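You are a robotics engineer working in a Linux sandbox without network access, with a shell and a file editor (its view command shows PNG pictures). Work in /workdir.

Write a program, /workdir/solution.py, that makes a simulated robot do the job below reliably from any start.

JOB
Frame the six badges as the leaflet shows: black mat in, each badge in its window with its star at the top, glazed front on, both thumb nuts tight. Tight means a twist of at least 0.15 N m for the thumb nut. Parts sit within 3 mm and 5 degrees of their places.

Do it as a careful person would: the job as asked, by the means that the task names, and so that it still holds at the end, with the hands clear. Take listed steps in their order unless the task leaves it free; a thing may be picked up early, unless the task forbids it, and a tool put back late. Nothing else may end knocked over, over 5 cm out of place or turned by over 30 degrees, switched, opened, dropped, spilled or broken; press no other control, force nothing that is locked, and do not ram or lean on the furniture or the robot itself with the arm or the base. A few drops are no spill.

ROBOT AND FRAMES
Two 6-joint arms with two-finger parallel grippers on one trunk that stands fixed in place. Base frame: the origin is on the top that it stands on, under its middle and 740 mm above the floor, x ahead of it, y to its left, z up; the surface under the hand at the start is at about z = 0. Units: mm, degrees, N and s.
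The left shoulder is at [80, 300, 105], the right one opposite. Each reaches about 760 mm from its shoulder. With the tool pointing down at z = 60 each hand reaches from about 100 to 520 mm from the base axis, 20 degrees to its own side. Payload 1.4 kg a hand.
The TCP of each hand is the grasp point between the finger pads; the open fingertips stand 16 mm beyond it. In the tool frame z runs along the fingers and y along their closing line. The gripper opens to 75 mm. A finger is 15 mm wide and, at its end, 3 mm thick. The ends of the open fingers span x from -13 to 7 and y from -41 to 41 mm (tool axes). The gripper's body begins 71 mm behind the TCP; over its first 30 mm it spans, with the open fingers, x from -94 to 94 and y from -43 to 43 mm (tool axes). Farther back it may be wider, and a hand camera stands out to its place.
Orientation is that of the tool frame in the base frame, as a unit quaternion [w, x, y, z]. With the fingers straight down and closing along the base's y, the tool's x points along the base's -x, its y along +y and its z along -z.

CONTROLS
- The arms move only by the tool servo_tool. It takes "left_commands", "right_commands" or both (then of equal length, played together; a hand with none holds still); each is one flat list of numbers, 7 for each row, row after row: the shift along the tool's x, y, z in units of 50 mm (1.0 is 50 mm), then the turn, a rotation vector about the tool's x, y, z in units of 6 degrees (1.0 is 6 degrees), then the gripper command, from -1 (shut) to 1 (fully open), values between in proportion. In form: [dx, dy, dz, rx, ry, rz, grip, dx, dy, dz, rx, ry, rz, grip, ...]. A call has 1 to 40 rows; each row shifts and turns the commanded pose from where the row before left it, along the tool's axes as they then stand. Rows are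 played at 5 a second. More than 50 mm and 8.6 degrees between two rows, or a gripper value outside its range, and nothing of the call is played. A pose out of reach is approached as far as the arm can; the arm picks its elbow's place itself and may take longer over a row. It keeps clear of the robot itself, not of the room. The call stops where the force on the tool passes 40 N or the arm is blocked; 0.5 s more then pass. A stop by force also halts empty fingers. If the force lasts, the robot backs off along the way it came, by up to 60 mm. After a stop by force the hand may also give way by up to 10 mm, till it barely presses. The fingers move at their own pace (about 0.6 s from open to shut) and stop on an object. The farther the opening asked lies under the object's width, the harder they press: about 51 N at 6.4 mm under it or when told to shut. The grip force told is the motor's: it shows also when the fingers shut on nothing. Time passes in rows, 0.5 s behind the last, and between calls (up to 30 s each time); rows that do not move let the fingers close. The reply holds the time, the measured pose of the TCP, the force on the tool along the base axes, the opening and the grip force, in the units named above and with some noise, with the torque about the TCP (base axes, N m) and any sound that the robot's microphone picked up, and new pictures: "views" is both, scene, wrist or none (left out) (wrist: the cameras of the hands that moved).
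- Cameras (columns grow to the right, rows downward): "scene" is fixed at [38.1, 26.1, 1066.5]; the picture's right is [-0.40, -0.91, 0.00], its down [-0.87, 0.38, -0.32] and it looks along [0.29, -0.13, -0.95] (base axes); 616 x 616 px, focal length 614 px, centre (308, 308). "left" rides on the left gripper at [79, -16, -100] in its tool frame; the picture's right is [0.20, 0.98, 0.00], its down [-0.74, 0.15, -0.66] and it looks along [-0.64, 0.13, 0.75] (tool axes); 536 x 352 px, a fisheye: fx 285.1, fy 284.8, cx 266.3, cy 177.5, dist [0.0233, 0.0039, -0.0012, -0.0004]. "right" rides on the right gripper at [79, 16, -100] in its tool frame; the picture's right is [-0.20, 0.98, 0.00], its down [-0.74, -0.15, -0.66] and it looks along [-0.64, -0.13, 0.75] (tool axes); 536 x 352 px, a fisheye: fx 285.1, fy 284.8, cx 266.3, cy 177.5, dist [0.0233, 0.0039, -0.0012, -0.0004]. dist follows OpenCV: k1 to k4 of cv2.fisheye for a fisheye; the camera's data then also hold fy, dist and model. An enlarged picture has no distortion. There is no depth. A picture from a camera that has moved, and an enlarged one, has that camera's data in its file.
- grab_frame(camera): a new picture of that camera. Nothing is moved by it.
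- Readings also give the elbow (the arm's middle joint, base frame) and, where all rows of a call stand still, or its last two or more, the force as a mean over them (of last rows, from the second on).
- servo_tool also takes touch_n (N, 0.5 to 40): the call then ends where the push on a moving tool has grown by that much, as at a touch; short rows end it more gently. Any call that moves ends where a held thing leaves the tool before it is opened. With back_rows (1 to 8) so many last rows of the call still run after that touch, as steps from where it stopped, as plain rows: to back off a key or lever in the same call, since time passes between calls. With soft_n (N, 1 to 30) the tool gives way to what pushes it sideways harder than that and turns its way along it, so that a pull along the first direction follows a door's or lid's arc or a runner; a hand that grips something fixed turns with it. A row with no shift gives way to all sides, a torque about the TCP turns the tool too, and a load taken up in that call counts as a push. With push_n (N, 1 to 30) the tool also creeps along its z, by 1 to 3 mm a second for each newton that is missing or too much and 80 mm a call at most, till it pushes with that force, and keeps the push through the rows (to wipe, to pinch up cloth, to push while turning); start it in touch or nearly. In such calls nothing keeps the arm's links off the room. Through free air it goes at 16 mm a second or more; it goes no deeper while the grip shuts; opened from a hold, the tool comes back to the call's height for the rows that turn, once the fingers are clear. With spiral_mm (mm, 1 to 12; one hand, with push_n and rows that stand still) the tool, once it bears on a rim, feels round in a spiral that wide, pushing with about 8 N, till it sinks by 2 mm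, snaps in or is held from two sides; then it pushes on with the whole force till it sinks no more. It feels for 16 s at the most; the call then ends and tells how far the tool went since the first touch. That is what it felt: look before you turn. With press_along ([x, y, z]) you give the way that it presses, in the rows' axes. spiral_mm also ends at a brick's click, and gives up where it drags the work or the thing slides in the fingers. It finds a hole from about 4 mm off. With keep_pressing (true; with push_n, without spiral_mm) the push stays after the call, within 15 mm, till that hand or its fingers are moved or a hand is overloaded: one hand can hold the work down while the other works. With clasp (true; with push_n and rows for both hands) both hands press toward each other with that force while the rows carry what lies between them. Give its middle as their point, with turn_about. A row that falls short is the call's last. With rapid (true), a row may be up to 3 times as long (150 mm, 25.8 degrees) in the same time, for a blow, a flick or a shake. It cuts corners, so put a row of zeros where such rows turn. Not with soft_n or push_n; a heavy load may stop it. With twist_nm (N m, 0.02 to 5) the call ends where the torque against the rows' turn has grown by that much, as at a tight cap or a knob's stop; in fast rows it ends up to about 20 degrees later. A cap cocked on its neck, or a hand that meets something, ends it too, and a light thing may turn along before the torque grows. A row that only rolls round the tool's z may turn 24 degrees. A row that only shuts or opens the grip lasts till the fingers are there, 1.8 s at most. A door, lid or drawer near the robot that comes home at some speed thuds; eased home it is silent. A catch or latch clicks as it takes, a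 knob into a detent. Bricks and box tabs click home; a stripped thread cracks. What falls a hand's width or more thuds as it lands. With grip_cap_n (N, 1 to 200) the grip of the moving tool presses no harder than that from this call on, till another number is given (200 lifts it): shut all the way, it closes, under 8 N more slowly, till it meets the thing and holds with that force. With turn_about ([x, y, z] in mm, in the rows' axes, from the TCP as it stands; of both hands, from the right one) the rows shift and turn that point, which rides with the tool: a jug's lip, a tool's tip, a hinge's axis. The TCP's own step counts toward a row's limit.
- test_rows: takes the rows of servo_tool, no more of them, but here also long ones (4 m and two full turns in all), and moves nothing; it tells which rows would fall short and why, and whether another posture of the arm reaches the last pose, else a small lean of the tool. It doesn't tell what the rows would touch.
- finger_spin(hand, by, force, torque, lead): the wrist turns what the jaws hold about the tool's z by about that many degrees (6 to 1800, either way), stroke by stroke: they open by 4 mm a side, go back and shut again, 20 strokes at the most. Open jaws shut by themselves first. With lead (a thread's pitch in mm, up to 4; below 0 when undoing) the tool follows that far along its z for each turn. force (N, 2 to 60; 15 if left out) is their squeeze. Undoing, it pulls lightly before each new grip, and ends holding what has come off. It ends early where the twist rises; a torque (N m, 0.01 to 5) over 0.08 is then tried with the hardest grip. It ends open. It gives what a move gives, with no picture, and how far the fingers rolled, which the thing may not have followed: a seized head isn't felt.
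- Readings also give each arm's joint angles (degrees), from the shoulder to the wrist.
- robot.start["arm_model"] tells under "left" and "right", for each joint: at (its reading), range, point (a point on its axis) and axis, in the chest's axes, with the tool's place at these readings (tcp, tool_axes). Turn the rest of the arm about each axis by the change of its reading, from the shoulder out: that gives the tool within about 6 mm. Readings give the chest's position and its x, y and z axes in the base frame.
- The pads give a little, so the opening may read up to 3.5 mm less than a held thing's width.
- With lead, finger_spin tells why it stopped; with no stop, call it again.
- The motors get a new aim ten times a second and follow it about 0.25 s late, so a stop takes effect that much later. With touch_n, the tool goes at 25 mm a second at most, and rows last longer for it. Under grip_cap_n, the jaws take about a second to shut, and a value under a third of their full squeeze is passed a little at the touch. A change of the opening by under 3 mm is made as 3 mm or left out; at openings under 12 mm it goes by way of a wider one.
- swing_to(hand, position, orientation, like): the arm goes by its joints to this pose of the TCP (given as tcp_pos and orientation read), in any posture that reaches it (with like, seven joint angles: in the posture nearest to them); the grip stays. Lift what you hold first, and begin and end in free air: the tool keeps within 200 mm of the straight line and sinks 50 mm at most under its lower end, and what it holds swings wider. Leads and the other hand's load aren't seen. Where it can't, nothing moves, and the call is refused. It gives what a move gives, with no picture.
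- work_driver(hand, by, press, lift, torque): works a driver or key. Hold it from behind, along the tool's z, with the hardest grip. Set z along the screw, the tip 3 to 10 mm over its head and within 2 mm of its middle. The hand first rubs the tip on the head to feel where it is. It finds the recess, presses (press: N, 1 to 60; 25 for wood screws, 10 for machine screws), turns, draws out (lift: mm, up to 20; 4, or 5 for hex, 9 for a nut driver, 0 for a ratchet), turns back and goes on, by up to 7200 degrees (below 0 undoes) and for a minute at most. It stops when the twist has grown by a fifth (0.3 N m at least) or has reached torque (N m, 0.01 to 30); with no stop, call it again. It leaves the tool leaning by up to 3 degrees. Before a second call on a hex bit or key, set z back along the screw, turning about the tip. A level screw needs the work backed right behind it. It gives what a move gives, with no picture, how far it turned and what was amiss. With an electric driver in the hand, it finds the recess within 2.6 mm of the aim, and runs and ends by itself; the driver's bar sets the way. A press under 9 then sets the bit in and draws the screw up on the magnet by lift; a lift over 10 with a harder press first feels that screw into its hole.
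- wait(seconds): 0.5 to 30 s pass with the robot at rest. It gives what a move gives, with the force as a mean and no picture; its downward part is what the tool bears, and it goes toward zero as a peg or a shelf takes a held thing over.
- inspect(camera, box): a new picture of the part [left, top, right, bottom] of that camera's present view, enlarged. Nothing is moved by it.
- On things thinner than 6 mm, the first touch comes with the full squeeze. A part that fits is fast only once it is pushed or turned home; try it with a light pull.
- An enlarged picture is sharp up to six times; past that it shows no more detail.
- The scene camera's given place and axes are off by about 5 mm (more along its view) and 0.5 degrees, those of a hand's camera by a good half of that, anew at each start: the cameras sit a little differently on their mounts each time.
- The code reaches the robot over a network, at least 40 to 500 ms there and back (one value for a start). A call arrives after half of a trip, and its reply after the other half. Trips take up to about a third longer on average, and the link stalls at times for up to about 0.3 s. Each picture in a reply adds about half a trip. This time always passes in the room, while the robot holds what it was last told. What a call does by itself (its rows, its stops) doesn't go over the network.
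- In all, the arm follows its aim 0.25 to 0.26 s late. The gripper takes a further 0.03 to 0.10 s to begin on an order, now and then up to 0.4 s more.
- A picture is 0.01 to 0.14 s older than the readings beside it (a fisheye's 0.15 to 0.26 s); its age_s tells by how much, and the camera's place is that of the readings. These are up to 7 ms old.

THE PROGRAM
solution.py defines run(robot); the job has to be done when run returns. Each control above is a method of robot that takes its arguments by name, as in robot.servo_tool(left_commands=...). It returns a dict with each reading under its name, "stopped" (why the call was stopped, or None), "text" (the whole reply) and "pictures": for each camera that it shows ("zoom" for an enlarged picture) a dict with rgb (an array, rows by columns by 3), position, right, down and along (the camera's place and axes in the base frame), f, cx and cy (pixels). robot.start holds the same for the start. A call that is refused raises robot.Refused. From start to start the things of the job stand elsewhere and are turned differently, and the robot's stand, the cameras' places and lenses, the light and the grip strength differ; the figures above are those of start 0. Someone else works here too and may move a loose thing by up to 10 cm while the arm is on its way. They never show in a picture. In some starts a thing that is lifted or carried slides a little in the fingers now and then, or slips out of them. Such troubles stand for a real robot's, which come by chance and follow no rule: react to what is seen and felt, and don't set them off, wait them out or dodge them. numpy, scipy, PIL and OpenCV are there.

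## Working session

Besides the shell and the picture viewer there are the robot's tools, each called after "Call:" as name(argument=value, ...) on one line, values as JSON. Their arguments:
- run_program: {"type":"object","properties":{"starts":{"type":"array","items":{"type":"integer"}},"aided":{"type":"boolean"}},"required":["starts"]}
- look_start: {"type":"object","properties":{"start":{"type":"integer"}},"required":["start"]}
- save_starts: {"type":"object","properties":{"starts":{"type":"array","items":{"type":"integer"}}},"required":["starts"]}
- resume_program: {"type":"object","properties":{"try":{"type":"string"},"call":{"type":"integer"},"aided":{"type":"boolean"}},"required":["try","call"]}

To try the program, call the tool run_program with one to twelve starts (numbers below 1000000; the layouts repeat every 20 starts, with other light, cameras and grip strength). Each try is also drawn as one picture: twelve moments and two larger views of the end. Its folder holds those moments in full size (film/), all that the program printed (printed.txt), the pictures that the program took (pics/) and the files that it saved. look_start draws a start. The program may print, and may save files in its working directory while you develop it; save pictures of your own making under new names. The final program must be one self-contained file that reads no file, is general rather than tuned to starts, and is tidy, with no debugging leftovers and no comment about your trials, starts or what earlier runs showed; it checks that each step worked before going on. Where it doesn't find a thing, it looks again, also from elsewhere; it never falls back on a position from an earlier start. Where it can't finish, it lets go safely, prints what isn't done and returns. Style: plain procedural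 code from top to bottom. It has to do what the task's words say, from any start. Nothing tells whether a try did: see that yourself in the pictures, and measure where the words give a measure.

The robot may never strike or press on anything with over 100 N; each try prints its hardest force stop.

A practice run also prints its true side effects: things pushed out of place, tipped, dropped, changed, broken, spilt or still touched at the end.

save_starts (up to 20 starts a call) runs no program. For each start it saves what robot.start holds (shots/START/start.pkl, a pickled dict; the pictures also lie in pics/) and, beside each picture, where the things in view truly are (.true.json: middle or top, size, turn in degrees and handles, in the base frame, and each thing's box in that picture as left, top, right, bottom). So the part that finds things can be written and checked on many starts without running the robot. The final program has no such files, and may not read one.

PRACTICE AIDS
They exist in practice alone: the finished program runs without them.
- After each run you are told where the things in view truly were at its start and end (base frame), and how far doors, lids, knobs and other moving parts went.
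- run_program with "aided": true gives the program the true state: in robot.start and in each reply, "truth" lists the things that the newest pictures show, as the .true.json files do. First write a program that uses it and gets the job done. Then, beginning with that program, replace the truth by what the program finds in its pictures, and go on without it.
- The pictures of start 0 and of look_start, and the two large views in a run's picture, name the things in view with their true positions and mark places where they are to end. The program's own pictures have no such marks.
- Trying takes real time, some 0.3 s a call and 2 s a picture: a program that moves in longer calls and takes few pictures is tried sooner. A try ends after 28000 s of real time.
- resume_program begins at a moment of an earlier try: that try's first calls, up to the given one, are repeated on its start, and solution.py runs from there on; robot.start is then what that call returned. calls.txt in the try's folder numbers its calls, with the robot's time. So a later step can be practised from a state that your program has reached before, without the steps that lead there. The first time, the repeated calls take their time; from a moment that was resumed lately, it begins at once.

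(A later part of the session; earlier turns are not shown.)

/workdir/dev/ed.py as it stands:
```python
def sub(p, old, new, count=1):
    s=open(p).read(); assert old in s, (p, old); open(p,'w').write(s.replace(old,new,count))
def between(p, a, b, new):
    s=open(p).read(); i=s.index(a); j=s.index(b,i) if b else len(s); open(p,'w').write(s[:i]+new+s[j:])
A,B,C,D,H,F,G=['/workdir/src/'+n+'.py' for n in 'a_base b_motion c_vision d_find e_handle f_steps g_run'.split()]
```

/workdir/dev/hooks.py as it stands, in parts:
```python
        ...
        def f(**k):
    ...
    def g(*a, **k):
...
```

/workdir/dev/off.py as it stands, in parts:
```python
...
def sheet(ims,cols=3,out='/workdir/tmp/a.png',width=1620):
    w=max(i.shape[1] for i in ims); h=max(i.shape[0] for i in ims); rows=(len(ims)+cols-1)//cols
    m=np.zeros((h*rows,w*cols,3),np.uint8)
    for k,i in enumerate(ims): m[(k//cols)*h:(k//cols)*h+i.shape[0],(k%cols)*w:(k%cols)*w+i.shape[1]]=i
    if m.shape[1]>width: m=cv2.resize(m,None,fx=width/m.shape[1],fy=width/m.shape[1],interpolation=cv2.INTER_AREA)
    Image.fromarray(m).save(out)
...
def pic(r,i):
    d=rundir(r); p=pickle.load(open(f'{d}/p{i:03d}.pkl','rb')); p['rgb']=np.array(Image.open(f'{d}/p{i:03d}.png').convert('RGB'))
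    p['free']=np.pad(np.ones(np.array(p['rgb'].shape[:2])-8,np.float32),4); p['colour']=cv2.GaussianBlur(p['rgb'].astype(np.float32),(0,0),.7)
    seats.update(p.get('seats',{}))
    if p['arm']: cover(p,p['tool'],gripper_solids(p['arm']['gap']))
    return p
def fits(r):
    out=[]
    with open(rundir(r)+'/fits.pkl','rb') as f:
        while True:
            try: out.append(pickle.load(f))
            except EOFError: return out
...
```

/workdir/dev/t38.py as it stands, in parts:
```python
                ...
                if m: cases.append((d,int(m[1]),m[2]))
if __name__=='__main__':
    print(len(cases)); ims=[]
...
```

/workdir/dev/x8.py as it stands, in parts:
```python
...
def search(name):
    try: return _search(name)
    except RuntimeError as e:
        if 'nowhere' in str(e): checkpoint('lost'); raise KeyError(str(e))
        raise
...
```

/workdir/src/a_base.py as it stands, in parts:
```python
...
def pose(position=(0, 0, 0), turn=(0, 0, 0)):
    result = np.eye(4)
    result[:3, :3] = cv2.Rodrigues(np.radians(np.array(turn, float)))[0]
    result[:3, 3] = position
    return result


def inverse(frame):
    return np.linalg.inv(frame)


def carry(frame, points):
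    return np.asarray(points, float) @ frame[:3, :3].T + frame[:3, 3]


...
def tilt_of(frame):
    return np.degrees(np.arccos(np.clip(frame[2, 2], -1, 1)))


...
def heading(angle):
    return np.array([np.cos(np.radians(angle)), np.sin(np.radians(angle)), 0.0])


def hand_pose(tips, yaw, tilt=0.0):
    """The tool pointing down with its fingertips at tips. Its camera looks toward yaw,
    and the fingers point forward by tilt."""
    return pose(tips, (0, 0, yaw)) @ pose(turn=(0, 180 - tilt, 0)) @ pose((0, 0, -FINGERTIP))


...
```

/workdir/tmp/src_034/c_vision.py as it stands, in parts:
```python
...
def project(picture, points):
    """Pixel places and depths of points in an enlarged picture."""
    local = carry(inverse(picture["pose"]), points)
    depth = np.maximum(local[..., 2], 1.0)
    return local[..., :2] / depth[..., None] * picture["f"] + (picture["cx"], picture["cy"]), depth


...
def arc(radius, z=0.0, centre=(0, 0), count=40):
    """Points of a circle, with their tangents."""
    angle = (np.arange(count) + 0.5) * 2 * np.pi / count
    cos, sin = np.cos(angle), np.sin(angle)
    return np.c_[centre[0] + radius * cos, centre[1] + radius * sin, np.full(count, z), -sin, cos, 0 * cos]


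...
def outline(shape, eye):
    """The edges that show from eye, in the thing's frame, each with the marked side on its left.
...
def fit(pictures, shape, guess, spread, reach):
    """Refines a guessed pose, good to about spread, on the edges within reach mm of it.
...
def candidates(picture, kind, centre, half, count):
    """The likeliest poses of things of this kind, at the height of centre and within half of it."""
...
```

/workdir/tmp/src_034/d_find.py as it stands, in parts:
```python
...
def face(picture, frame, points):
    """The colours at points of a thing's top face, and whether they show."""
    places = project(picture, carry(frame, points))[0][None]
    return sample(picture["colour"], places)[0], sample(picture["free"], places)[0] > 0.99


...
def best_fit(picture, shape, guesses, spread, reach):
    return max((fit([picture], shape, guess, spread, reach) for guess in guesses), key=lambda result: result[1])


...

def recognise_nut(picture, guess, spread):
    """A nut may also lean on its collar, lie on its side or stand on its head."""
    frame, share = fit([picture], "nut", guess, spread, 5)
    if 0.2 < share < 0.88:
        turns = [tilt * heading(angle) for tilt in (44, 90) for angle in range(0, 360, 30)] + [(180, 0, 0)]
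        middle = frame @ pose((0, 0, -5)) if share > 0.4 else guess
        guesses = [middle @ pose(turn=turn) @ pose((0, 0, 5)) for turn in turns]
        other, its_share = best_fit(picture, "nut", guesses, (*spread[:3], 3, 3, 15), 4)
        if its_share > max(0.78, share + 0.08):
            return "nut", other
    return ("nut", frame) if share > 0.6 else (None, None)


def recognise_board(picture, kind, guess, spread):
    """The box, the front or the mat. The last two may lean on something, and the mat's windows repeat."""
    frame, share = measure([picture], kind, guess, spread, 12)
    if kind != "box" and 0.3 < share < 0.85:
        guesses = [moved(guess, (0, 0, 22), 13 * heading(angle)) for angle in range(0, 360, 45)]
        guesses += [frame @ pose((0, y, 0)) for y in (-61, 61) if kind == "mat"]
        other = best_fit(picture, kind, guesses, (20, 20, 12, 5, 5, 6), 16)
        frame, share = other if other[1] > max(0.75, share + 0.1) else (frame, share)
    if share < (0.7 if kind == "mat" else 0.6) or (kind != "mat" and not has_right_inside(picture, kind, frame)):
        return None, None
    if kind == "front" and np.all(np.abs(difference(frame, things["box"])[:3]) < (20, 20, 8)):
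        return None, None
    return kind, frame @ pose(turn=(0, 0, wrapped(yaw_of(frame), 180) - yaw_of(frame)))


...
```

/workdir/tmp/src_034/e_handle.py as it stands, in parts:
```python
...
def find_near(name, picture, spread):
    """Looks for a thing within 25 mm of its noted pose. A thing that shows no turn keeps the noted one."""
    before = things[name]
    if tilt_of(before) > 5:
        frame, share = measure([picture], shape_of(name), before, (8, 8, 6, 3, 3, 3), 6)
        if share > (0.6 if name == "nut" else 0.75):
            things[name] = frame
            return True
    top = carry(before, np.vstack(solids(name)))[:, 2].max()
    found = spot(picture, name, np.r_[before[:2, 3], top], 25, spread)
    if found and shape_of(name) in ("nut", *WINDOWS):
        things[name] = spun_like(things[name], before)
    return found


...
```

```bash
cd /workdir/dev; cat > t39.py <<'E'
from off import *
def crop(p,T,size=22,out=320):
    u,d=project(p,T[:3,3][None]); r=size*p['f']/d[0]
    A=np.array([[out/2/r,0,out/2-u[0,0]*out/2/r],[0,out/2/r,out/2-u[0,1]*out/2/r]])
    return cv2.warpAffine(p['rgb'],A,(out,out),flags=cv2.INTER_CUBIC),A
def cropfit(p,T,label='',shape='nut',size=22,out=320,dots=True):
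    im,A=crop(p,T@pose((0,0,-7)),size,out)
    if dots:
        e=outline(shape,carry(inverse(T),p['pose'][:3,3])); u,_=project(p,carry(T,e[:,:3]))
        for a in u@A[:,:2].T+A[:,2]: cv2.circle(im,(int(a[0]),int(a[1])),1,(0,255,0),-1)
    cv2.putText(im,label,(4,16),0,.5,(0,0,0),3); cv2.putText(im,label,(4,16),0,.5,(255,255,255),1); return im
if __name__=='__main__':
    ims=[]
    for r,ids in (('034_90',[144,145,146,147,148]),('034_94',[111,112,113,100,105]),('034_85',[108,109,110,117,118])):
        FF=fits(r)
        for i in ids:
            F=[f for f in FF if i in f['ids'] and f['shape']=='nut']
            p=pic(r,i); f=max(F,key=lambda f:f['q']); up=[g['q'] for g in F if tilt_of(g['T'])<20]; dn=[g['q'] for g in F if tilt_of(g['T'])>160]
            ims.append(cropfit(p,f['T'],f"{r} {i} up {max(up+[0]):.2f} dn {max(dn+[0]):.2f} t{tilt_of(f['T']):.0f}"))
    sheet(ims,5)
E
python3 t39.py
```

```text
Traceback (most recent call last):
  File "/workdir/dev/t39.py", line 18, in <module>
    p=pic(r,i); f=max(F,key=lambda f:f['q']); up=[g['q'] for g in F if tilt_of(g['T'])<20]; dn=[g['q'] for g in F if tilt_of(g['T'])>160]
                  ~~~^^^^^^^^^^^^^^^^^^^^^^^
ValueError: max() iterable argument is empty
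```

View /workdir/tmp/a.png

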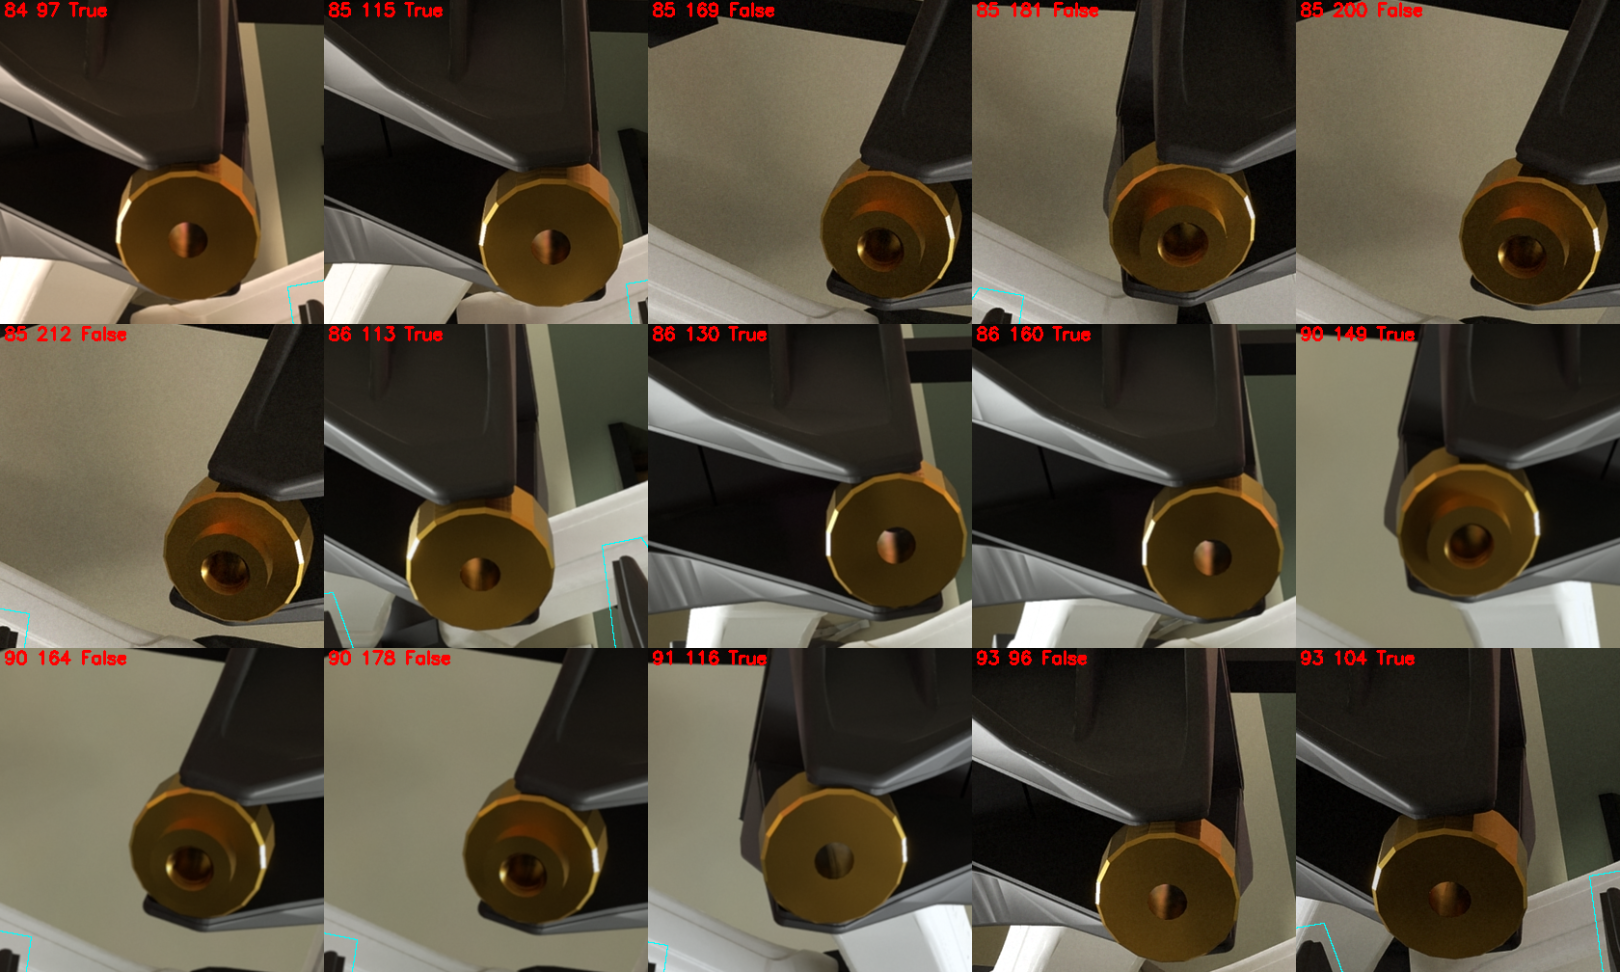

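```bash
cd /workdir/dev; sed -i 's/p=pic(r,i); f=max(F/if not F: continue\n            p=pic(r,i); f=max(F/' t39.py; python3 t39.py
```

```text
(no output)
```

View /workdir/tmp/a.png

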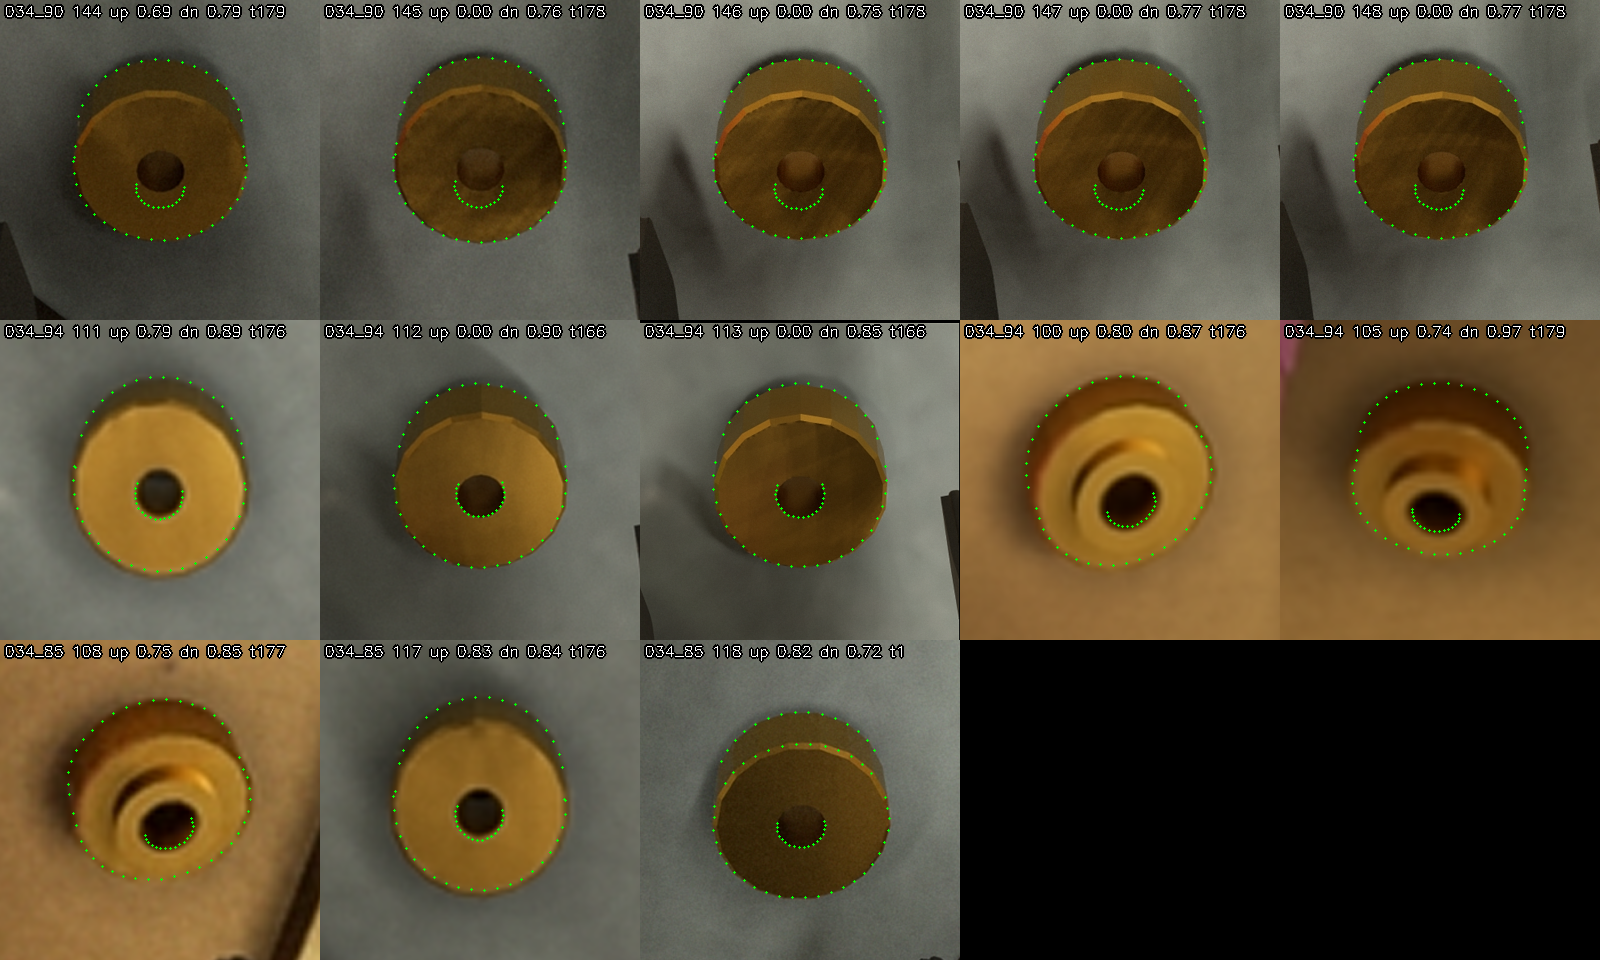

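```bash
cd /workdir/dev; nproc; cat > t40.py <<'E'
"dataset: every hand-camera picture in which a loose nut was spotted; fits both ways up"
from t39 import *
import re
from multiprocessing import Pool
def job(a):
    d,i,v=a
    try: p=pic(d,i)
    except Exception: return None
    if p['cam']=='scene': return None
    v=np.array(v); T=pose(v[:3])@pose(turn=(v[3],v[4],0))
    t=tilt_of(T)
    if 25<t<150 or abs(v[0])<40: return None
    c=(T@pose((0,0,-5)))[:3,3]; sp=[20,20,6,1.5,1.5,6]
    up,qu=fit([p],'nut',pose(c+(0,0,5)),sp,5)
    dn,qd=fit([p],'nut',up@pose((0,0,-5))@pose(turn=(180,0,0))@pose((0,0,5)),(20,20,6,3,3,15),4)
    return dict(d=d,i=i,t=t,up=up,qu=qu,dn=dn,qd=qd)
if __name__=='__main__':
    jobs=[]
    for d in sorted(glob.glob('/workdir/runs/034_start*')+glob.glob('/workdir/runs/02[678]_start*')):
        for l in open(d+'/log.txt'):
            m=re.search(r'spot (\d+) nut True \[(.*)\]',l)
            if m: jobs.append((d,int(m[1]),[float(x) for x in m[2].split()]))
    R=[r for r in Pool().map(job,jobs) if r]; print(len(jobs),len(R)); pickle.dump(R,open('/workdir/tmp/nuts.pkl','wb'))
E
time OMP_NUM_THREADS=1 python3 t40.py
cat > t41.py <<'E'
from t39 import *
R=pickle.load(open('/workdir/tmp/nuts.pkl','rb'))
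def rough(p,T):
    angle,radius=np.meshgrid(np.radians(np.arange(0,360,10)),np.arange(4.6,9.7,.5))
    pts=np.stack([radius*np.cos(angle),radius*np.sin(angle),0*radius],-1)
    c,sh=face(p,T,pts.reshape(-1,3)); b=np.log(c.sum(1)+30).reshape(radius.shape)
    return np.median(np.abs(b[2:]-b[:-2]).max(0))
for r in R: r['p']=pic(r['d'],r['i']); r['f']=rough(r['p'],r['up'])
R.sort(key=lambda r:-r['f']); print(np.array([r['f'] for r in R]))
a=int(sys.argv[1]); sheet([cropfit(r['p'],r['up'],f"{r['d'][-11:-8]}_{r['d'][-2:]} {r['i']} {r['f']:.2f}",size=18,out=160,dots=False) for r in R[a:a+70]],10)
E
python3 t41.py 0
```

```text
2
325 213
[0.63 0.6  0.47 0.46 0.46 0.41 0.39 0.38 0.32 0.32 0.31 0.29 0.28 0.27 0.25 0.23 0.21 0.18 0.17 0.17 0.16 0.16 0.13 0.12 0.12 0.1  0.09 0.09 0.09 0.09 0.09 0.08 0.08 0.08 0.08 0.08 0.08 0.08 0.07
 0.07 0.07 0.07 0.07 0.07 0.07 0.07 0.07 0.07 0.07 0.07 0.07 0.07 0.07 0.06 0.06 0.06 0.06 0.06 0.06 0.06 0.06 0.06 0.06 0.06 0.06 0.06 0.06 0.06 0.06 0.06 0.06 0.06 0.06 0.06 0.06 0.06 0.05 0.05
 0.05 0.05 0.05 0.05 0.05 0.05 0.05 0.05 0.05 0.05 0.05 0.05 0.05 0.05 0.05 0.05 0.05 0.05 0.05 0.05 0.05 0.04 0.04 0.04 0.04 0.04 0.04 0.04 0.04 0.04 0.04 0.04 0.04 0.04 0.04 0.04 0.04 0.04 0.04
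 0.04 0.04 0.04 0.03 0.03 0.03 0.03 0.03 0.03 0.03 0.03 0.03 0.03 0.03 0.03 0.03 0.03 0.03 0.03 0.03 0.03 0.03 0.03 0.03 0.03 0.03 0.03 0.03 0.03 0.03 0.03 0.02 0.02 0.02 0.02 0.02 0.02 0.02 0.02
 0.02 0.02 0.02 0.02 0.02 0.02 0.02 0.02 0.02 0.02 0.02 0.02 0.02 0.02 0.02 0.02 0.02 0.02 0.02 0.02 0.02 0.02 0.02 0.02 0.02 0.02 0.02 0.02 0.02 0.02 0.02 0.02 0.02 0.02 0.02 0.02 0.02 0.02 0.02
 0.02 0.02 0.02 0.02 0.01 0.01 0.01 0.01 0.01 0.01 0.01 0.01 0.01 0.01 0.01 0.01 0.01 0.01]
real	0m16.845s
user	0m29.287s
sys	0m2.325s
```

View /workdir/tmp/a.png

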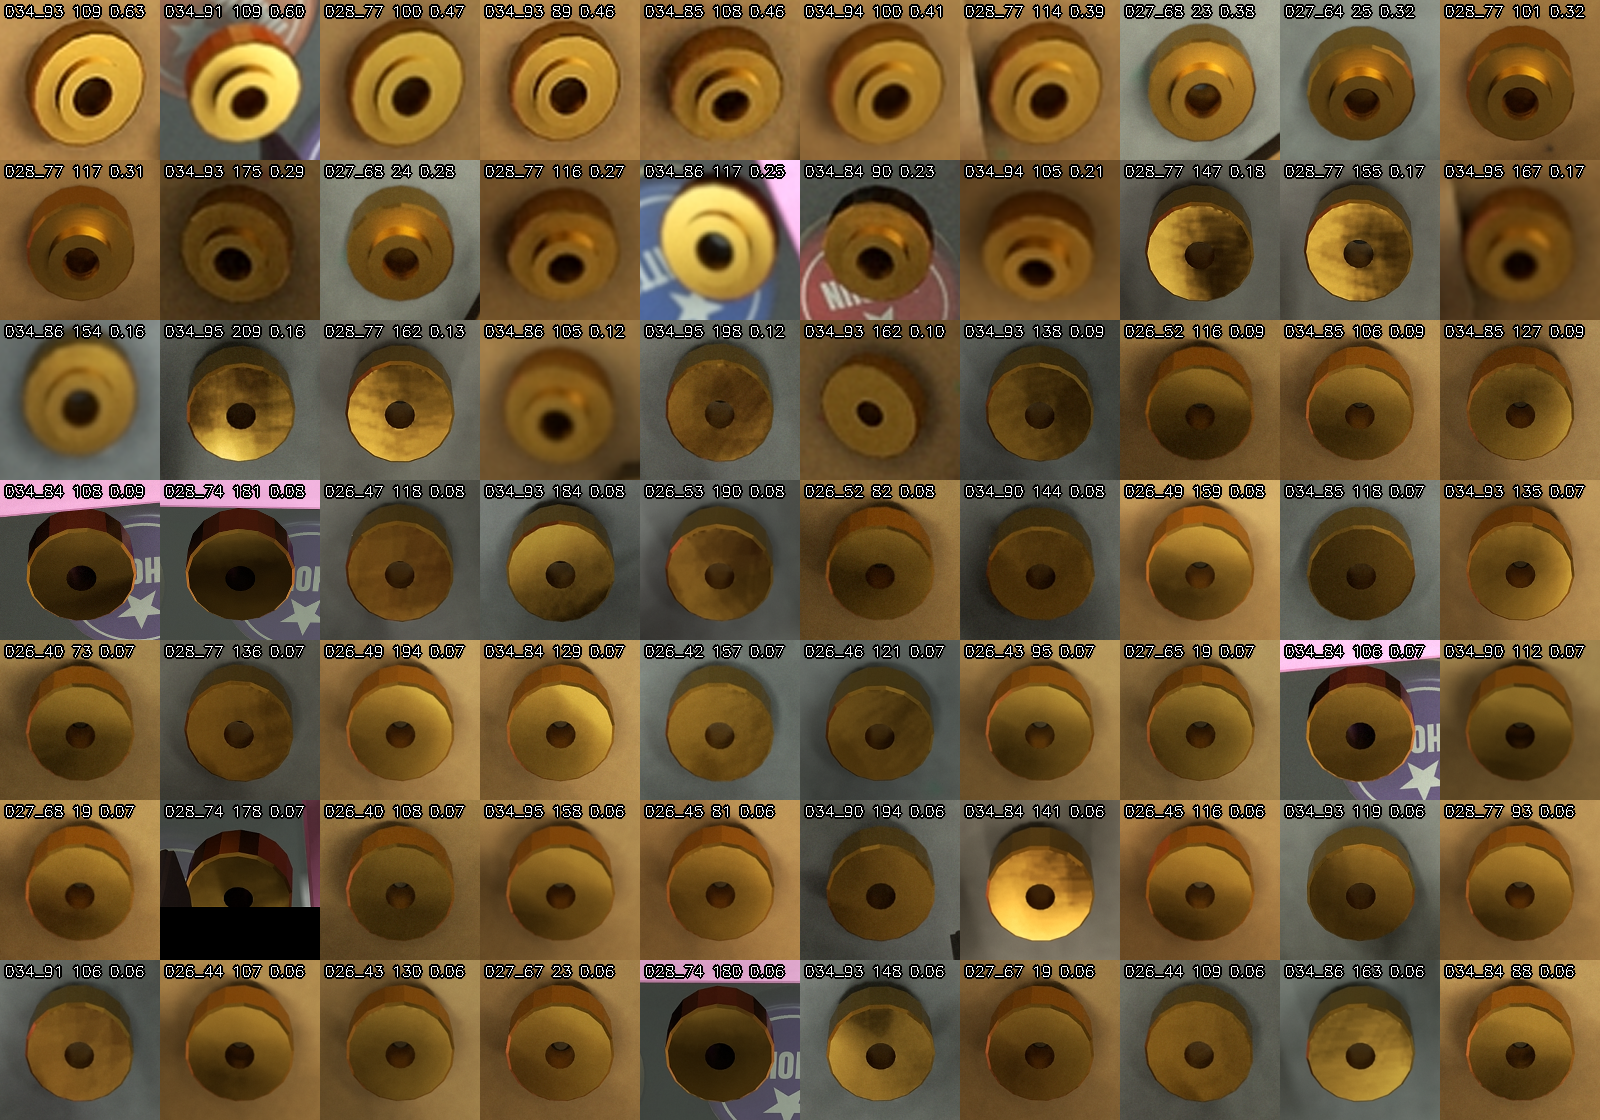

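```bash
cd /workdir/dev; cat > t42.py <<'E'
from t39 import *
R=pickle.load(open('/workdir/tmp/nuts.pkl','rb'))
INV={('93',109),('91',109),('77',100),('93',89),('85',108),('94',100),('77',114),('68',23),('64',25),('77',101),('77',117),('93',175),('68',24),('77',116),('86',117),('84',90),('94',105),('95',167),('86',154),('86',105)}
for r in R: r['p']=pic(r['d'],r['i']); r['inv']=(r['d'][-2:],r['i']) in INV
def prof(p,T,r0,r1,n=12):
    angle,radius=np.meshgrid(np.radians(np.arange(0,360,3)),np.arange(r0,r1,.5))
    pts=np.stack([radius*np.cos(angle),radius*np.sin(angle),0*radius],-1)
    c,sh=face(p,T,pts.reshape(-1,3)); return np.log(c.sum(1)+30).reshape(len(radius),n,-1).mean(2)
def ev(name,f):
    v=np.array([f(r) for r in R]); inv=np.array([r['inv'] for r in R]); print(name,'inv',np.sort(v[inv])[:7].round(3).tolist(),'up',np.sort(v[~inv])[-5:].round(3).tolist())
for n in (12,24):
  for r0,r1 in ((4.5,9.6),(4.5,10.1),(5,10.1)):
    for k in (2,3):
        ev(f'{n} {r0} {r1} d2 {k} med',lambda r:(lambda b:np.median(np.abs(b[2*k:]+b[:-2*k]-2*b[k:-k]).max(0)))(prof(r['p'],r['up'],r0,r1,n)))
        ev(f'{n} {r0} {r1} d2 {k} mean',lambda r:(lambda b:np.mean(np.abs(b[2*k:]+b[:-2*k]-2*b[k:-k])))(prof(r['p'],r['up'],r0,r1,n)))
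E
python3 t42.py
```

```text
12 4.5 9.6 d2 2 med inv [0.13899999856948853, 0.18199999630451202, 0.18799999356269836, 0.20399999618530273, 0.2759999930858612, 0.28700000047683716, 0.29100000858306885] up [0.08799999952316284, 0.09300000220537186, 0.09600000083446503, 0.09700000286102295, 0.1770000010728836]
12 4.5 9.6 d2 2 mean inv [0.08100000023841858, 0.08399999886751175, 0.09600000083446503, 0.10300000011920929, 0.10700000077486038, 0.11400000005960464, 0.11800000071525574] up [0.04800000041723251, 0.050999999046325684, 0.05299999937415123, 0.05700000002980232, 0.07699999958276749]
12 4.5 9.6 d2 3 med inv [0.2329999953508377, 0.24500000476837158, 0.3179999887943268, 0.335999995470047, 0.34599998593330383, 0.3479999899864197, 0.3619999885559082] up [0.10300000011920929, 0.11299999803304672, 0.12099999934434891, 0.12800000607967377, 0.15800000727176666]
12 4.5 9.6 d2 3 mean inv [0.13699999451637268, 0.16599999368190765, 0.17299999296665192, 0.19099999964237213, 0.19099999964237213, 0.20100000500679016, 0.20100000500679016] up [0.05900000035762787, 0.07199999690055847, 0.07500000298023224, 0.07699999958276749, 0.11800000071525574]
12 4.5 10.1 d2 2 med inv [0.13899999856948853, 0.18199999630451202, 0.18799999356269836, 0.20399999618530273, 0.2759999930858612, 0.28700000047683716, 0.29100000858306885] up [0.09700000286102295, 0.10100000351667404, 0.10300000011920929, 0.1770000010728836, 0.2199999988079071]
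12 4.5 10.1 d2 2 mean inv [0.0729999989271164, 0.0820000022649765, 0.0860000029206276, 0.0949999988079071, 0.09700000286102295, 0.10199999809265137, 0.11100000143051147] up [0.04899999871850014, 0.04899999871850014, 0.050999999046325684, 0.057999998331069946, 0.07500000298023224]
12 4.5 10.1 d2 3 med inv [0.2329999953508377, 0.24500000476837158, 0.3179999887943268, 0.335999995470047, 0.34599998593330383, 0.3479999899864197, 0.3619999885559082] up [0.11599999666213989, 0.12099999934434891, 0.12800000607967377, 0.15800000727176666, 0.2290000021457672]
12 4.5 10.1 d2 3 mean inv [0.1379999965429306, 0.1469999998807907, 0.15600000321865082, 0.16899999976158142, 0.17100000381469727, 0.18199999630451202, 0.18199999630451202] up [0.06700000166893005, 0.07000000029802322, 0.07400000095367432, 0.08399999886751175, 0.11100000143051147]
12 5 10.1 d2 2 med inv [0.09300000220537186, 0.13300000131130219, 0.16599999368190765, 0.17499999701976776, 0.1770000010728836, 0.19599999487400055, 0.23000000417232513] up [0.08900000154972076, 0.09300000220537186, 0.09600000083446503, 0.11400000005960464, 0.2199999988079071]
12 5 10.1 d2 2 mean inv [0.06700000166893005, 0.0689999982714653, 0.08100000023841858, 0.08500000089406967, 0.08500000089406967, 0.09099999815225601, 0.0949999988079071] up [0.04699999839067459, 0.04800000041723251, 0.05400000140070915, 0.05900000035762787, 0.07000000029802322]
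12 5 10.1 d2 3 med inv [0.15199999511241913, 0.19099999964237213, 0.19599999487400055, 0.2409999966621399, 0.26899999380111694, 0.289000004529953, 0.28999999165534973] up [0.0989999994635582, 0.11599999666213989, 0.12099999934434891, 0.1340000033378601, 0.2290000021457672]
12 5 10.1 d2 3 mean inv [0.10999999940395355, 0.12200000137090683, 0.14000000059604645, 0.14300000667572021, 0.14399999380111694, 0.15000000596046448, 0.15199999511241913] up [0.06300000101327896, 0.06599999964237213, 0.0860000029206276, 0.08799999952316284, 0.10499999672174454]
24 4.5 9.6 d2 2 med inv [0.1509999930858612, 0.19300000369548798, 0.21199999749660492, 0.21699999272823334, 0.28200000524520874, 0.3179999887943268, 0.32499998807907104] up [0.1080000028014183, 0.12399999797344208, 0.12700000405311584, 0.13600000739097595, 0.19900000095367432]
24 4.5 9.6 d2 2 mean inv [0.08299999684095383, 0.08500000089406967, 0.09799999743700027, 0.10999999940395355, 0.11599999666213989, 0.11900000274181366, 0.12200000137090683] up [0.05900000035762787, 0.061000000685453415, 0.06300000101327896, 0.06800000369548798, 0.08500000089406967]
24 4.5 9.6 d2 3 med inv [0.24400000274181366, 0.25, 0.3400000035762787, 0.3700000047683716, 0.38100001215934753, 0.39100000262260437, 0.39800000190734863] up [0.12600000202655792, 0.1420000046491623, 0.15000000596046448, 0.15299999713897705, 0.22200000286102295]
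24 4.5 9.6 d2 3 mean inv [0.1379999965429306, 0.1770000010728836, 0.1770000010728836, 0.20100000500679016, 0.20600000023841858, 0.2070000022649765, 0.20800000429153442] up [0.07400000095367432, 0.08699999749660492, 0.08900000154972076, 0.09600000083446503, 0.12999999523162842]
24 4.5 10.1 d2 2 med inv [0.1509999930858612, 0.19300000369548798, 0.21199999749660492, 0.21699999272823334, 0.28200000524520874, 0.3179999887943268, 0.32499998807907104] up [0.12399999797344208, 0.1289999932050705, 0.13600000739097595, 0.19900000095367432, 0.20900000631809235]
24 4.5 10.1 d2 2 mean inv [0.07500000298023224, 0.0820000022649765, 0.08900000154972076, 0.10100000351667404, 0.10499999672174454, 0.10999999940395355, 0.1120000034570694] up [0.05700000002980232, 0.05999999865889549, 0.061000000685453415, 0.07000000029802322, 0.0820000022649765]
24 4.5 10.1 d2 3 med inv [0.24400000274181366, 0.25, 0.3400000035762787, 0.3700000047683716, 0.38100001215934753, 0.39100000262260437, 0.39800000190734863] up [0.1459999978542328, 0.15000000596046448, 0.16699999570846558, 0.22200000286102295, 0.2240000069141388]
24 4.5 10.1 d2 3 mean inv [0.13899999856948853, 0.15700000524520874, 0.1589999943971634, 0.1850000023841858, 0.1850000023841858, 0.1860000044107437, 0.18700000643730164] up [0.07599999755620956, 0.0820000022649765, 0.08500000089406967, 0.10100000351667404, 0.12300000339746475]
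24 5 10.1 d2 2 med inv [0.09399999678134918, 0.14000000059604645, 0.17000000178813934, 0.1940000057220459, 0.2029999941587448, 0.23999999463558197, 0.2529999911785126] up [0.11400000005960464, 0.11999999731779099, 0.12800000607967377, 0.16899999976158142, 0.20900000631809235]
24 5 10.1 d2 2 mean inv [0.06700000166893005, 0.07100000232458115, 0.08399999886751175, 0.09300000220537186, 0.09399999678134918, 0.09600000083446503, 0.09700000286102295] up [0.054999999701976776, 0.05900000035762787, 0.05999999865889549, 0.07000000029802322, 0.07800000160932541]
24 5 10.1 d2 3 med inv [0.14300000667572021, 0.19900000095367432, 0.20999999344348907, 0.2809999883174896, 0.28600001335144043, 0.3009999990463257, 0.30399999022483826] up [0.1340000033378601, 0.14399999380111694, 0.16200000047683716, 0.16599999368190765, 0.2240000069141388]
24 5 10.1 d2 3 mean inv [0.11100000143051147, 0.13199999928474426, 0.1459999978542328, 0.15399999916553497, 0.1550000011920929, 0.15800000727176666, 0.164000004529953] up [0.08100000023841858, 0.08299999684095383, 0.08699999749660492, 0.10300000011920929, 0.11800000071525574]
```

```bash
cd /workdir/dev; cat > /tmp/e.py <<'E'
from ed import *
between(D,'def recognise_nut(','def recognise_board(','''def shows_collar(picture, frame):
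    """A nut's top is smooth. Where rings show on it, the nut stands on its head."""
    points = np.vstack([arc(radius, count=120)[:, :3] for radius in np.arange(4.5, 9.6, 0.5)])
    level = np.log(face(picture, frame, points)[0].sum(1) + 30).reshape(-1, 12, 10).mean(2)
    return np.median(np.abs(level[6:] + level[:-6] - 2 * level[3:-3]).max(0)) > 0.19


def recognise_nut(picture, guess, spread):
    """A nut may also stand on its head, lean on its collar or lie on its side."""
    frame, share = fit([picture], "nut", guess, spread, 5)
    middle = frame @ pose((0, 0, -5)) if share > 0.4 else guess
    if share > 0.4 and shows_collar(picture, frame):
        frame, share = fit([picture], "nut", middle @ pose((0, 0, -5), (180, 0, 0)), (*spread[:3], 3, 3, 15), 4)
    if 0.2 < share < 0.88:
        guesses = [middle @ pose(turn=tilt * heading(angle)) @ pose((0, 0, 5))
                   for tilt in (44, 90) for angle in range(0, 360, 30)]
        other, its_share = best_fit(picture, "nut", guesses, (*spread[:3], 3, 3, 15), 4)
        if its_share > max(0.78, share + 0.08):
            return "nut", other
    return ("nut", frame) if share > 0.6 else (None, None)


''')
sub(H,'    if tilt_of(before) > 5:\n','    if 5 < tilt_of(before) < 150:\n')
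E
PYTHONPATH=. python3 /tmp/e.py
cat > t43.py <<'E'
"all spotted nuts (any tilt) and taker views through the new recognise_nut"
from t39 import *
import re
from multiprocessing import Pool
def job(a):
    d,i,v,taker=a
    try: p=pic(d,i)
    except Exception: return None
    if p['cam']=='scene': return None
    sp=[20,20,6,1.5,1.5,6]
    if taker:
        frame=p['tool']@inverse(hand_pose((0,0,-8),0))@pose((0,0,-taker)); p['pose']=inverse(frame)@p['pose']; c=np.zeros(3); sp=(20,20,10,2,2,6); t=0
    else:
        v=np.array(v); T=pose(v[:3])@pose(turn=(v[3],v[4],0)); t=tilt_of(T); c=(T@pose((0,0,-5)))[:3,3]+(0,0,5)
        if abs(v[0])<40: return None
    G=candidates(p,'nut',c,25,1)
    if not G: return dict(d=d,i=i,t=t,taker=taker,T=None,up=pose(c),qu=0,col=0,pose=p['pose'],best=0,tb=0)
    up,qu=fit([p],'nut',G[0],sp,5); col=shows_collar(p,up); n,T=recognise_nut(p,G[0],sp)
    middle=up@pose((0,0,-5)) if qu>.4 else G[0]
    o,b=best_fit(p,'nut',[middle@pose(turn=tilt*heading(a))@pose((0,0,5)) for tilt in (44,90) for a in range(0,360,30)],(*sp[:3],3,3,15),4)
    return dict(d=d,i=i,t=t,taker=taker,T=T,up=up,qu=qu,col=col,pose=p['pose'],best=b,tb=tilt_of(o))
if __name__=='__main__':
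    jobs=[]
    for d in sorted(glob.glob('/workdir/runs/034_start*')+glob.glob('/workdir/runs/02[678]_start*')):
        ho=0
        for l in open(d+'/log.txt'):
            if '> hand_over' in l: ho=[50,22]
            if 'XX' in l or 'set_down' in l: ho=0
            m=re.search(r'spot (\d+) nut (\w+) ?\[?([^\]]*)',l)
            if m and ho: jobs.append((d,int(m[1]),None,ho.pop(0)))
            elif m and m[2]=='True': jobs.append((d,int(m[1]),[float(x) for x in m[3].split()],0))
    R=[r for r in Pool().map(job,jobs) if r]; print(len(jobs),len(R)); pickle.dump(R,open('/workdir/tmp/nuts2.pkl','wb'))
    for r in R:
        t=-1 if r['T'] is None else tilt_of(r['T'])
        if r['taker'] or r['t']>20 or not 0<=t<20 or r['qu']<.66 or r['best']>r['qu']: print(r['d'][-11:],r['i'],'taker',r['taker'],f"was {r['t']:.0f} now {t:.0f} qu {r['qu']:.2f} col {r['col']} tilted {r['best']:.2f}@{r['tb']:.0f}")
E
time OMP_NUM_THREADS=1 python3 t43.py
```

```text
347 295
027_start64 22 taker 50 was 0 now -1 qu 0.46 col True tilted 0.63@88
027_start64 23 taker 22 was 0 now -1 qu 0.42 col True tilted 0.67@89
027_start64 25 taker 0 was 180 now 176 qu 0.66 col True tilted 0.67@42
027_start64 27 taker 50 was 0 now 2 qu 0.67 col False tilted 0.52@87
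027_start64 28 taker 22 was 0 now 2 qu 0.68 col False tilted 0.51@91
027_start68 23 taker 0 was 177 now 176 qu 0.69 col True tilted 0.69@90
027_start68 24 taker 0 was 176 now 176 qu 0.63 col True tilted 0.67@42
027_start68 27 taker 50 was 0 now 2 qu 0.62 col False tilted 0.59@89
027_start68 28 taker 22 was 0 now 1 qu 0.64 col False tilted 0.59@89
028_start73 161 taker 0 was 90 now 90 qu 0.26 col True tilted 0.97@90
028_start73 163 taker 0 was 93 now 92 qu 0.52 col True tilted 0.84@92
028_start73 167 taker 0 was 89 now -1 qu 0.22 col True tilted 0.73@40
028_start73 169 taker 0 was 93 now 92 qu 0.50 col True tilted 0.92@92
028_start73 171 taker 0 was 93 now 92 qu 0.45 col True tilted 0.78@92
028_start73 173 taker 0 was 93 now 92 qu 0.48 col True tilted 0.81@92
028_start73 175 taker 0 was 93 now 92 qu 0.45 col False tilted 0.78@92
028_start73 177 taker 0 was 93 now 92 qu 0.45 col True tilted 0.80@92
028_start74 125 taker 0 was 93 now 90 qu 0.38 col False tilted 0.85@90
028_start74 126 taker 0 was 93 now -1 qu 0.24 col True tilted 0.77@90
028_start74 128 taker 0 was 90 now 88 qu 0.38 col False tilted 0.93@88
028_start74 130 taker 0 was 91 now 88 qu 0.28 col True tilted 0.82@88
028_start74 132 taker 0 was 91 now 88 qu 0.31 col False tilted 0.79@88
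028_start74 134 taker 0 was 91 now 88 qu 0.25 col False tilted 0.86@88
028_start74 135 taker 0 was 92 now 89 qu 0.21 col False tilted 0.79@89
028_start74 142 taker 0 was 90 now 87 qu 0.34 col False tilted 0.94@87
028_start74 144 taker 0 was 90 now 87 qu 0.35 col False tilted 0.96@87
028_start74 146 taker 0 was 90 now 87 qu 0.38 col False tilted 0.93@87
028_start74 147 taker 0 was 91 now -1 qu 0.23 col False tilted 0.77@88
028_start74 171 taker 0 was 0 now 0 qu 0.79 col False tilted 0.83@92
028_start74 178 taker 0 was 180 now 1 qu 0.71 col False tilted 0.63@41
028_start74 180 taker 0 was 0 now -1 qu 0.58 col False tilted 0.57@44
028_start74 181 taker 0 was 0 now 1 qu 0.61 col False tilted 0.53@42
028_start77 100 taker 0 was 179 now 175 qu 0.76 col True tilted 0.70@86
028_start77 101 taker 0 was 178 now 176 qu 0.77 col True tilted 0.63@88
028_start77 104 taker 50 was 0 now -1 qu 0.57 col False tilted 0.58@91
028_start77 105 taker 22 was 0 now 2 qu 0.64 col False tilted 0.56@92
028_start77 114 taker 0 was 179 now 175 qu 0.80 col True tilted 0.81@88
028_start77 116 taker 0 was 180 now 178 qu 0.76 col True tilted 0.82@43
028_start77 117 taker 0 was 178 now 176 qu 0.76 col True tilted 0.65@44
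028_start77 119 taker 50 was 0 now 2 qu 0.65 col False tilted 0.59@41
028_start77 120 taker 22 was 0 now 3 qu 0.64 col False tilted 0.58@90
028_start77 143 taker 0 was 93 now 90 qu 0.33 col True tilted 0.86@90
028_start77 144 taker 0 was 89 now 88 qu 0.25 col False tilted 0.91@88
034_start84 90 taker 0 was 180 now 178 qu 0.61 col True tilted 0.81@88
034_start84 97 taker 50 was 0 now 1 qu 0.64 col False tilted 0.61@44
034_start84 98 taker 22 was 0 now 2 qu 0.64 col False tilted 0.58@43
034_start84 106 taker 0 was 1 now 1 qu 0.66 col False tilted 0.58@43
034_start84 108 taker 0 was 0 now 1 qu 0.65 col False tilted 0.61@87
034_start84 133 taker 0 was 128 now 90 qu 0.30 col False tilted 0.92@90
034_start85 108 taker 0 was 179 now 177 qu 0.73 col True tilted 0.77@43
034_start85 115 taker 50 was 0 now -1 qu 0.57 col False tilted 0.49@89
034_start85 116 taker 22 was 0 now -1 qu 0.57 col False tilted 0.50@88
034_start85 162 taker 0 was 92 now -1 qu 0.53 col False tilted 0.55@91
034_start85 165 taker 0 was 177 now 0 qu 0.75 col False tilted 0.66@86
034_start85 169 taker 50 was 0 now -1 qu 0.44 col True tilted 0.75@41
034_start85 175 taker 50 was 0 now -1 qu 0.33 col True tilted 0.67@90
034_start85 181 taker 50 was 0 now -1 qu 0.46 col True tilted 0.71@88
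034_start85 187 taker 50 was 0 now -1 qu 0.37 col True tilted 0.64@90
034_start85 194 taker 0 was 177 now 0 qu 0.82 col False tilted 0.59@88
034_start85 200 taker 50 was 0 now -1 qu 0.32 col True tilted 0.69@43
034_start85 206 taker 50 was 0 now -1 qu 0.37 col True tilted 0.65@90
034_start85 212 taker 50 was 0 now -1 qu 0.39 col True tilted 0.63@42
034_start86 105 taker 0 was 179 now 177 qu 0.82 col True tilted 0.73@42
034_start86 112 taker 50 was 0 now 2 qu 0.69 col False tilted 0.49@93
034_start86 113 taker 22 was 0 now 2 qu 0.64 col False tilted 0.49@89
034_start86 117 taker 0 was 179 now 179 qu 0.55 col True tilted 0.81@41
034_start86 124 taker 50 was 0 now -1 qu 0.54 col False tilted 0.50@96
034_start86 130 taker 50 was 0 now 1 qu 0.63 col False tilted 0.50@40
034_start86 131 taker 22 was 0 now 1 qu 0.66 col False tilted 0.58@42
034_start86 154 taker 0 was 177 now 176 qu 0.64 col True tilted 0.80@43
034_start86 160 taker 50 was 0 now 1 qu 0.70 col False tilted 0.50@92
034_start86 161 taker 22 was 0 now 1 qu 0.62 col False tilted 0.59@43
034_start90 144 taker 0 was 179 now 1 qu 0.69 col False tilted 0.56@90
034_start90 149 taker 50 was 0 now -1 qu 0.48 col True tilted 0.77@88
034_start90 156 taker 50 was 0 now -1 qu 0.57 col True tilted 0.67@90
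034_start90 164 taker 50 was 0 now -1 qu 0.42 col True tilted 0.63@38
034_start90 170 taker 50 was 0 now -1 qu 0.39 col False tilted 0.63@88
034_start90 178 taker 50 was 0 now -1 qu 0.45 col True tilted 0.62@42
034_start90 184 taker 50 was 0 now -1 qu 0.48 col True tilted 0.77@41
034_start91 109 taker 0 was 179 now 178 qu 0.77 col True tilted 0.72@43
034_start91 116 taker 50 was 0 now 2 qu 0.67 col False tilted 0.53@85
034_start91 117 taker 22 was 0 now 3 qu 0.67 col False tilted 0.54@42
034_start92 106 taker 0 was 2 now 2 qu 0.62 col False tilted 0.54@45
034_start92 118 taker 0 was 92 now 89 qu 0.33 col True tilted 0.87@89
034_start92 127 taker 0 was 96 now -1 qu 0.41 col False tilted 0.76@93
034_start92 131 taker 0 was 89 now 89 qu 0.27 col False tilted 0.94@89
034_start93 89 taker 0 was 180 now 174 qu 0.56 col True tilted 0.78@88
034_start93 96 taker 50 was 0 now 0 qu 0.68 col False tilted 0.56@41
034_start93 103 taker 50 was 0 now 2 qu 0.61 col False tilted 0.56@90
034_start93 104 taker 22 was 0 now 2 qu 0.71 col False tilted 0.63@89
034_start93 109 taker 0 was 178 now 174 qu 0.78 col True tilted 0.74@88
034_start93 116 taker 50 was 0 now 1 qu 0.62 col False tilted 0.52@87
034_start93 117 taker 22 was 0 now 1 qu 0.73 col False tilted 0.58@89
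034_start93 140 taker 0 was 42 now 42 qu 0.50 col False tilted 0.90@42
034_start93 162 taker 0 was 0 now 0 qu 0.66 col False tilted 0.68@44
034_start93 175 taker 0 was 179 now 177 qu 0.75 col True tilted 0.77@46
034_start93 181 taker 50 was 0 now 2 qu 0.63 col False tilted 0.60@89
034_start93 182 taker 22 was 0 now 2 qu 0.64 col False tilted 0.69@43
034_start94 100 taker 0 was 1 now 176 qu 0.76 col True tilted 0.83@89
034_start94 105 taker 0 was 180 now 179 qu 0.74 col True tilted 0.84@89
034_start94 109 taker 50 was 0 now 1 qu 0.65 col False tilted 0.47@86
034_start94 110 taker 22 was 0 now 2 qu 0.66 col False tilted 0.59@44
034_start94 111 taker 0 was 177 now 1 qu 0.79 col False tilted 0.61@93
034_start94 115 taker 50 was 0 now -1 qu 0.42 col True tilted 0.63@43
034_start94 123 taker 50 was 0 now -1 qu 0.40 col True tilted 0.59@38
034_start94 130 taker 50 was 0 now -1 qu 0.31 col True tilted 0.67@42
034_start94 136 taker 50 was 0 now -1 qu 0.35 col True tilted 0.67@41
034_start94 142 taker 50 was 0 now -1 qu 0.40 col True tilted 0.61@40
034_start94 151 taker 50 was 0 now -1 qu 0.43 col True tilted 0.64@45
034_start94 158 taker 50 was 0 now -1 qu 0.42 col True tilted 0.59@93
034_start95 167 taker 0 was 179 now 179 qu 0.68 col True tilted 0.80@88
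034_start95 174 taker 50 was 0 now 3 qu 0.63 col False tilted 0.62@90
034_start95 175 taker 22 was 0 now -1 qu 0.59 col False tilted 0.61@38
034_start95 201 taker 0 was 88 now 88 qu 0.41 col False tilted 0.88@88
real	4m52.349s
user	9m1.097s
sys	0m2.807s
```

```bash
cd /workdir/dev; cat > t44.py <<'E'
from t39 import *
ims=[]
for d in sorted(glob.glob('/workdir/runs/034_start*')+glob.glob('/workdir/runs/02[68]_start*')):
    for f in fits(d):
        if f['shape']=='nut' and f['reach']==5 and f['spread'][0]>=20 and .48<f['q']<=.6 and f['T'][0,3]>40:
            p=pic(d,f['ids'][0]); ims.append(cropfit(p,f['T'],f"{d[-2:]} {f['ids'][0]} {f['q']:.2f} {int(shows_collar(p,f['T']))}",size=26,out=160,dots=False))
print(len(ims)); sheet(ims[:60],10)
E
python3 t44.py
```

```text
14
```

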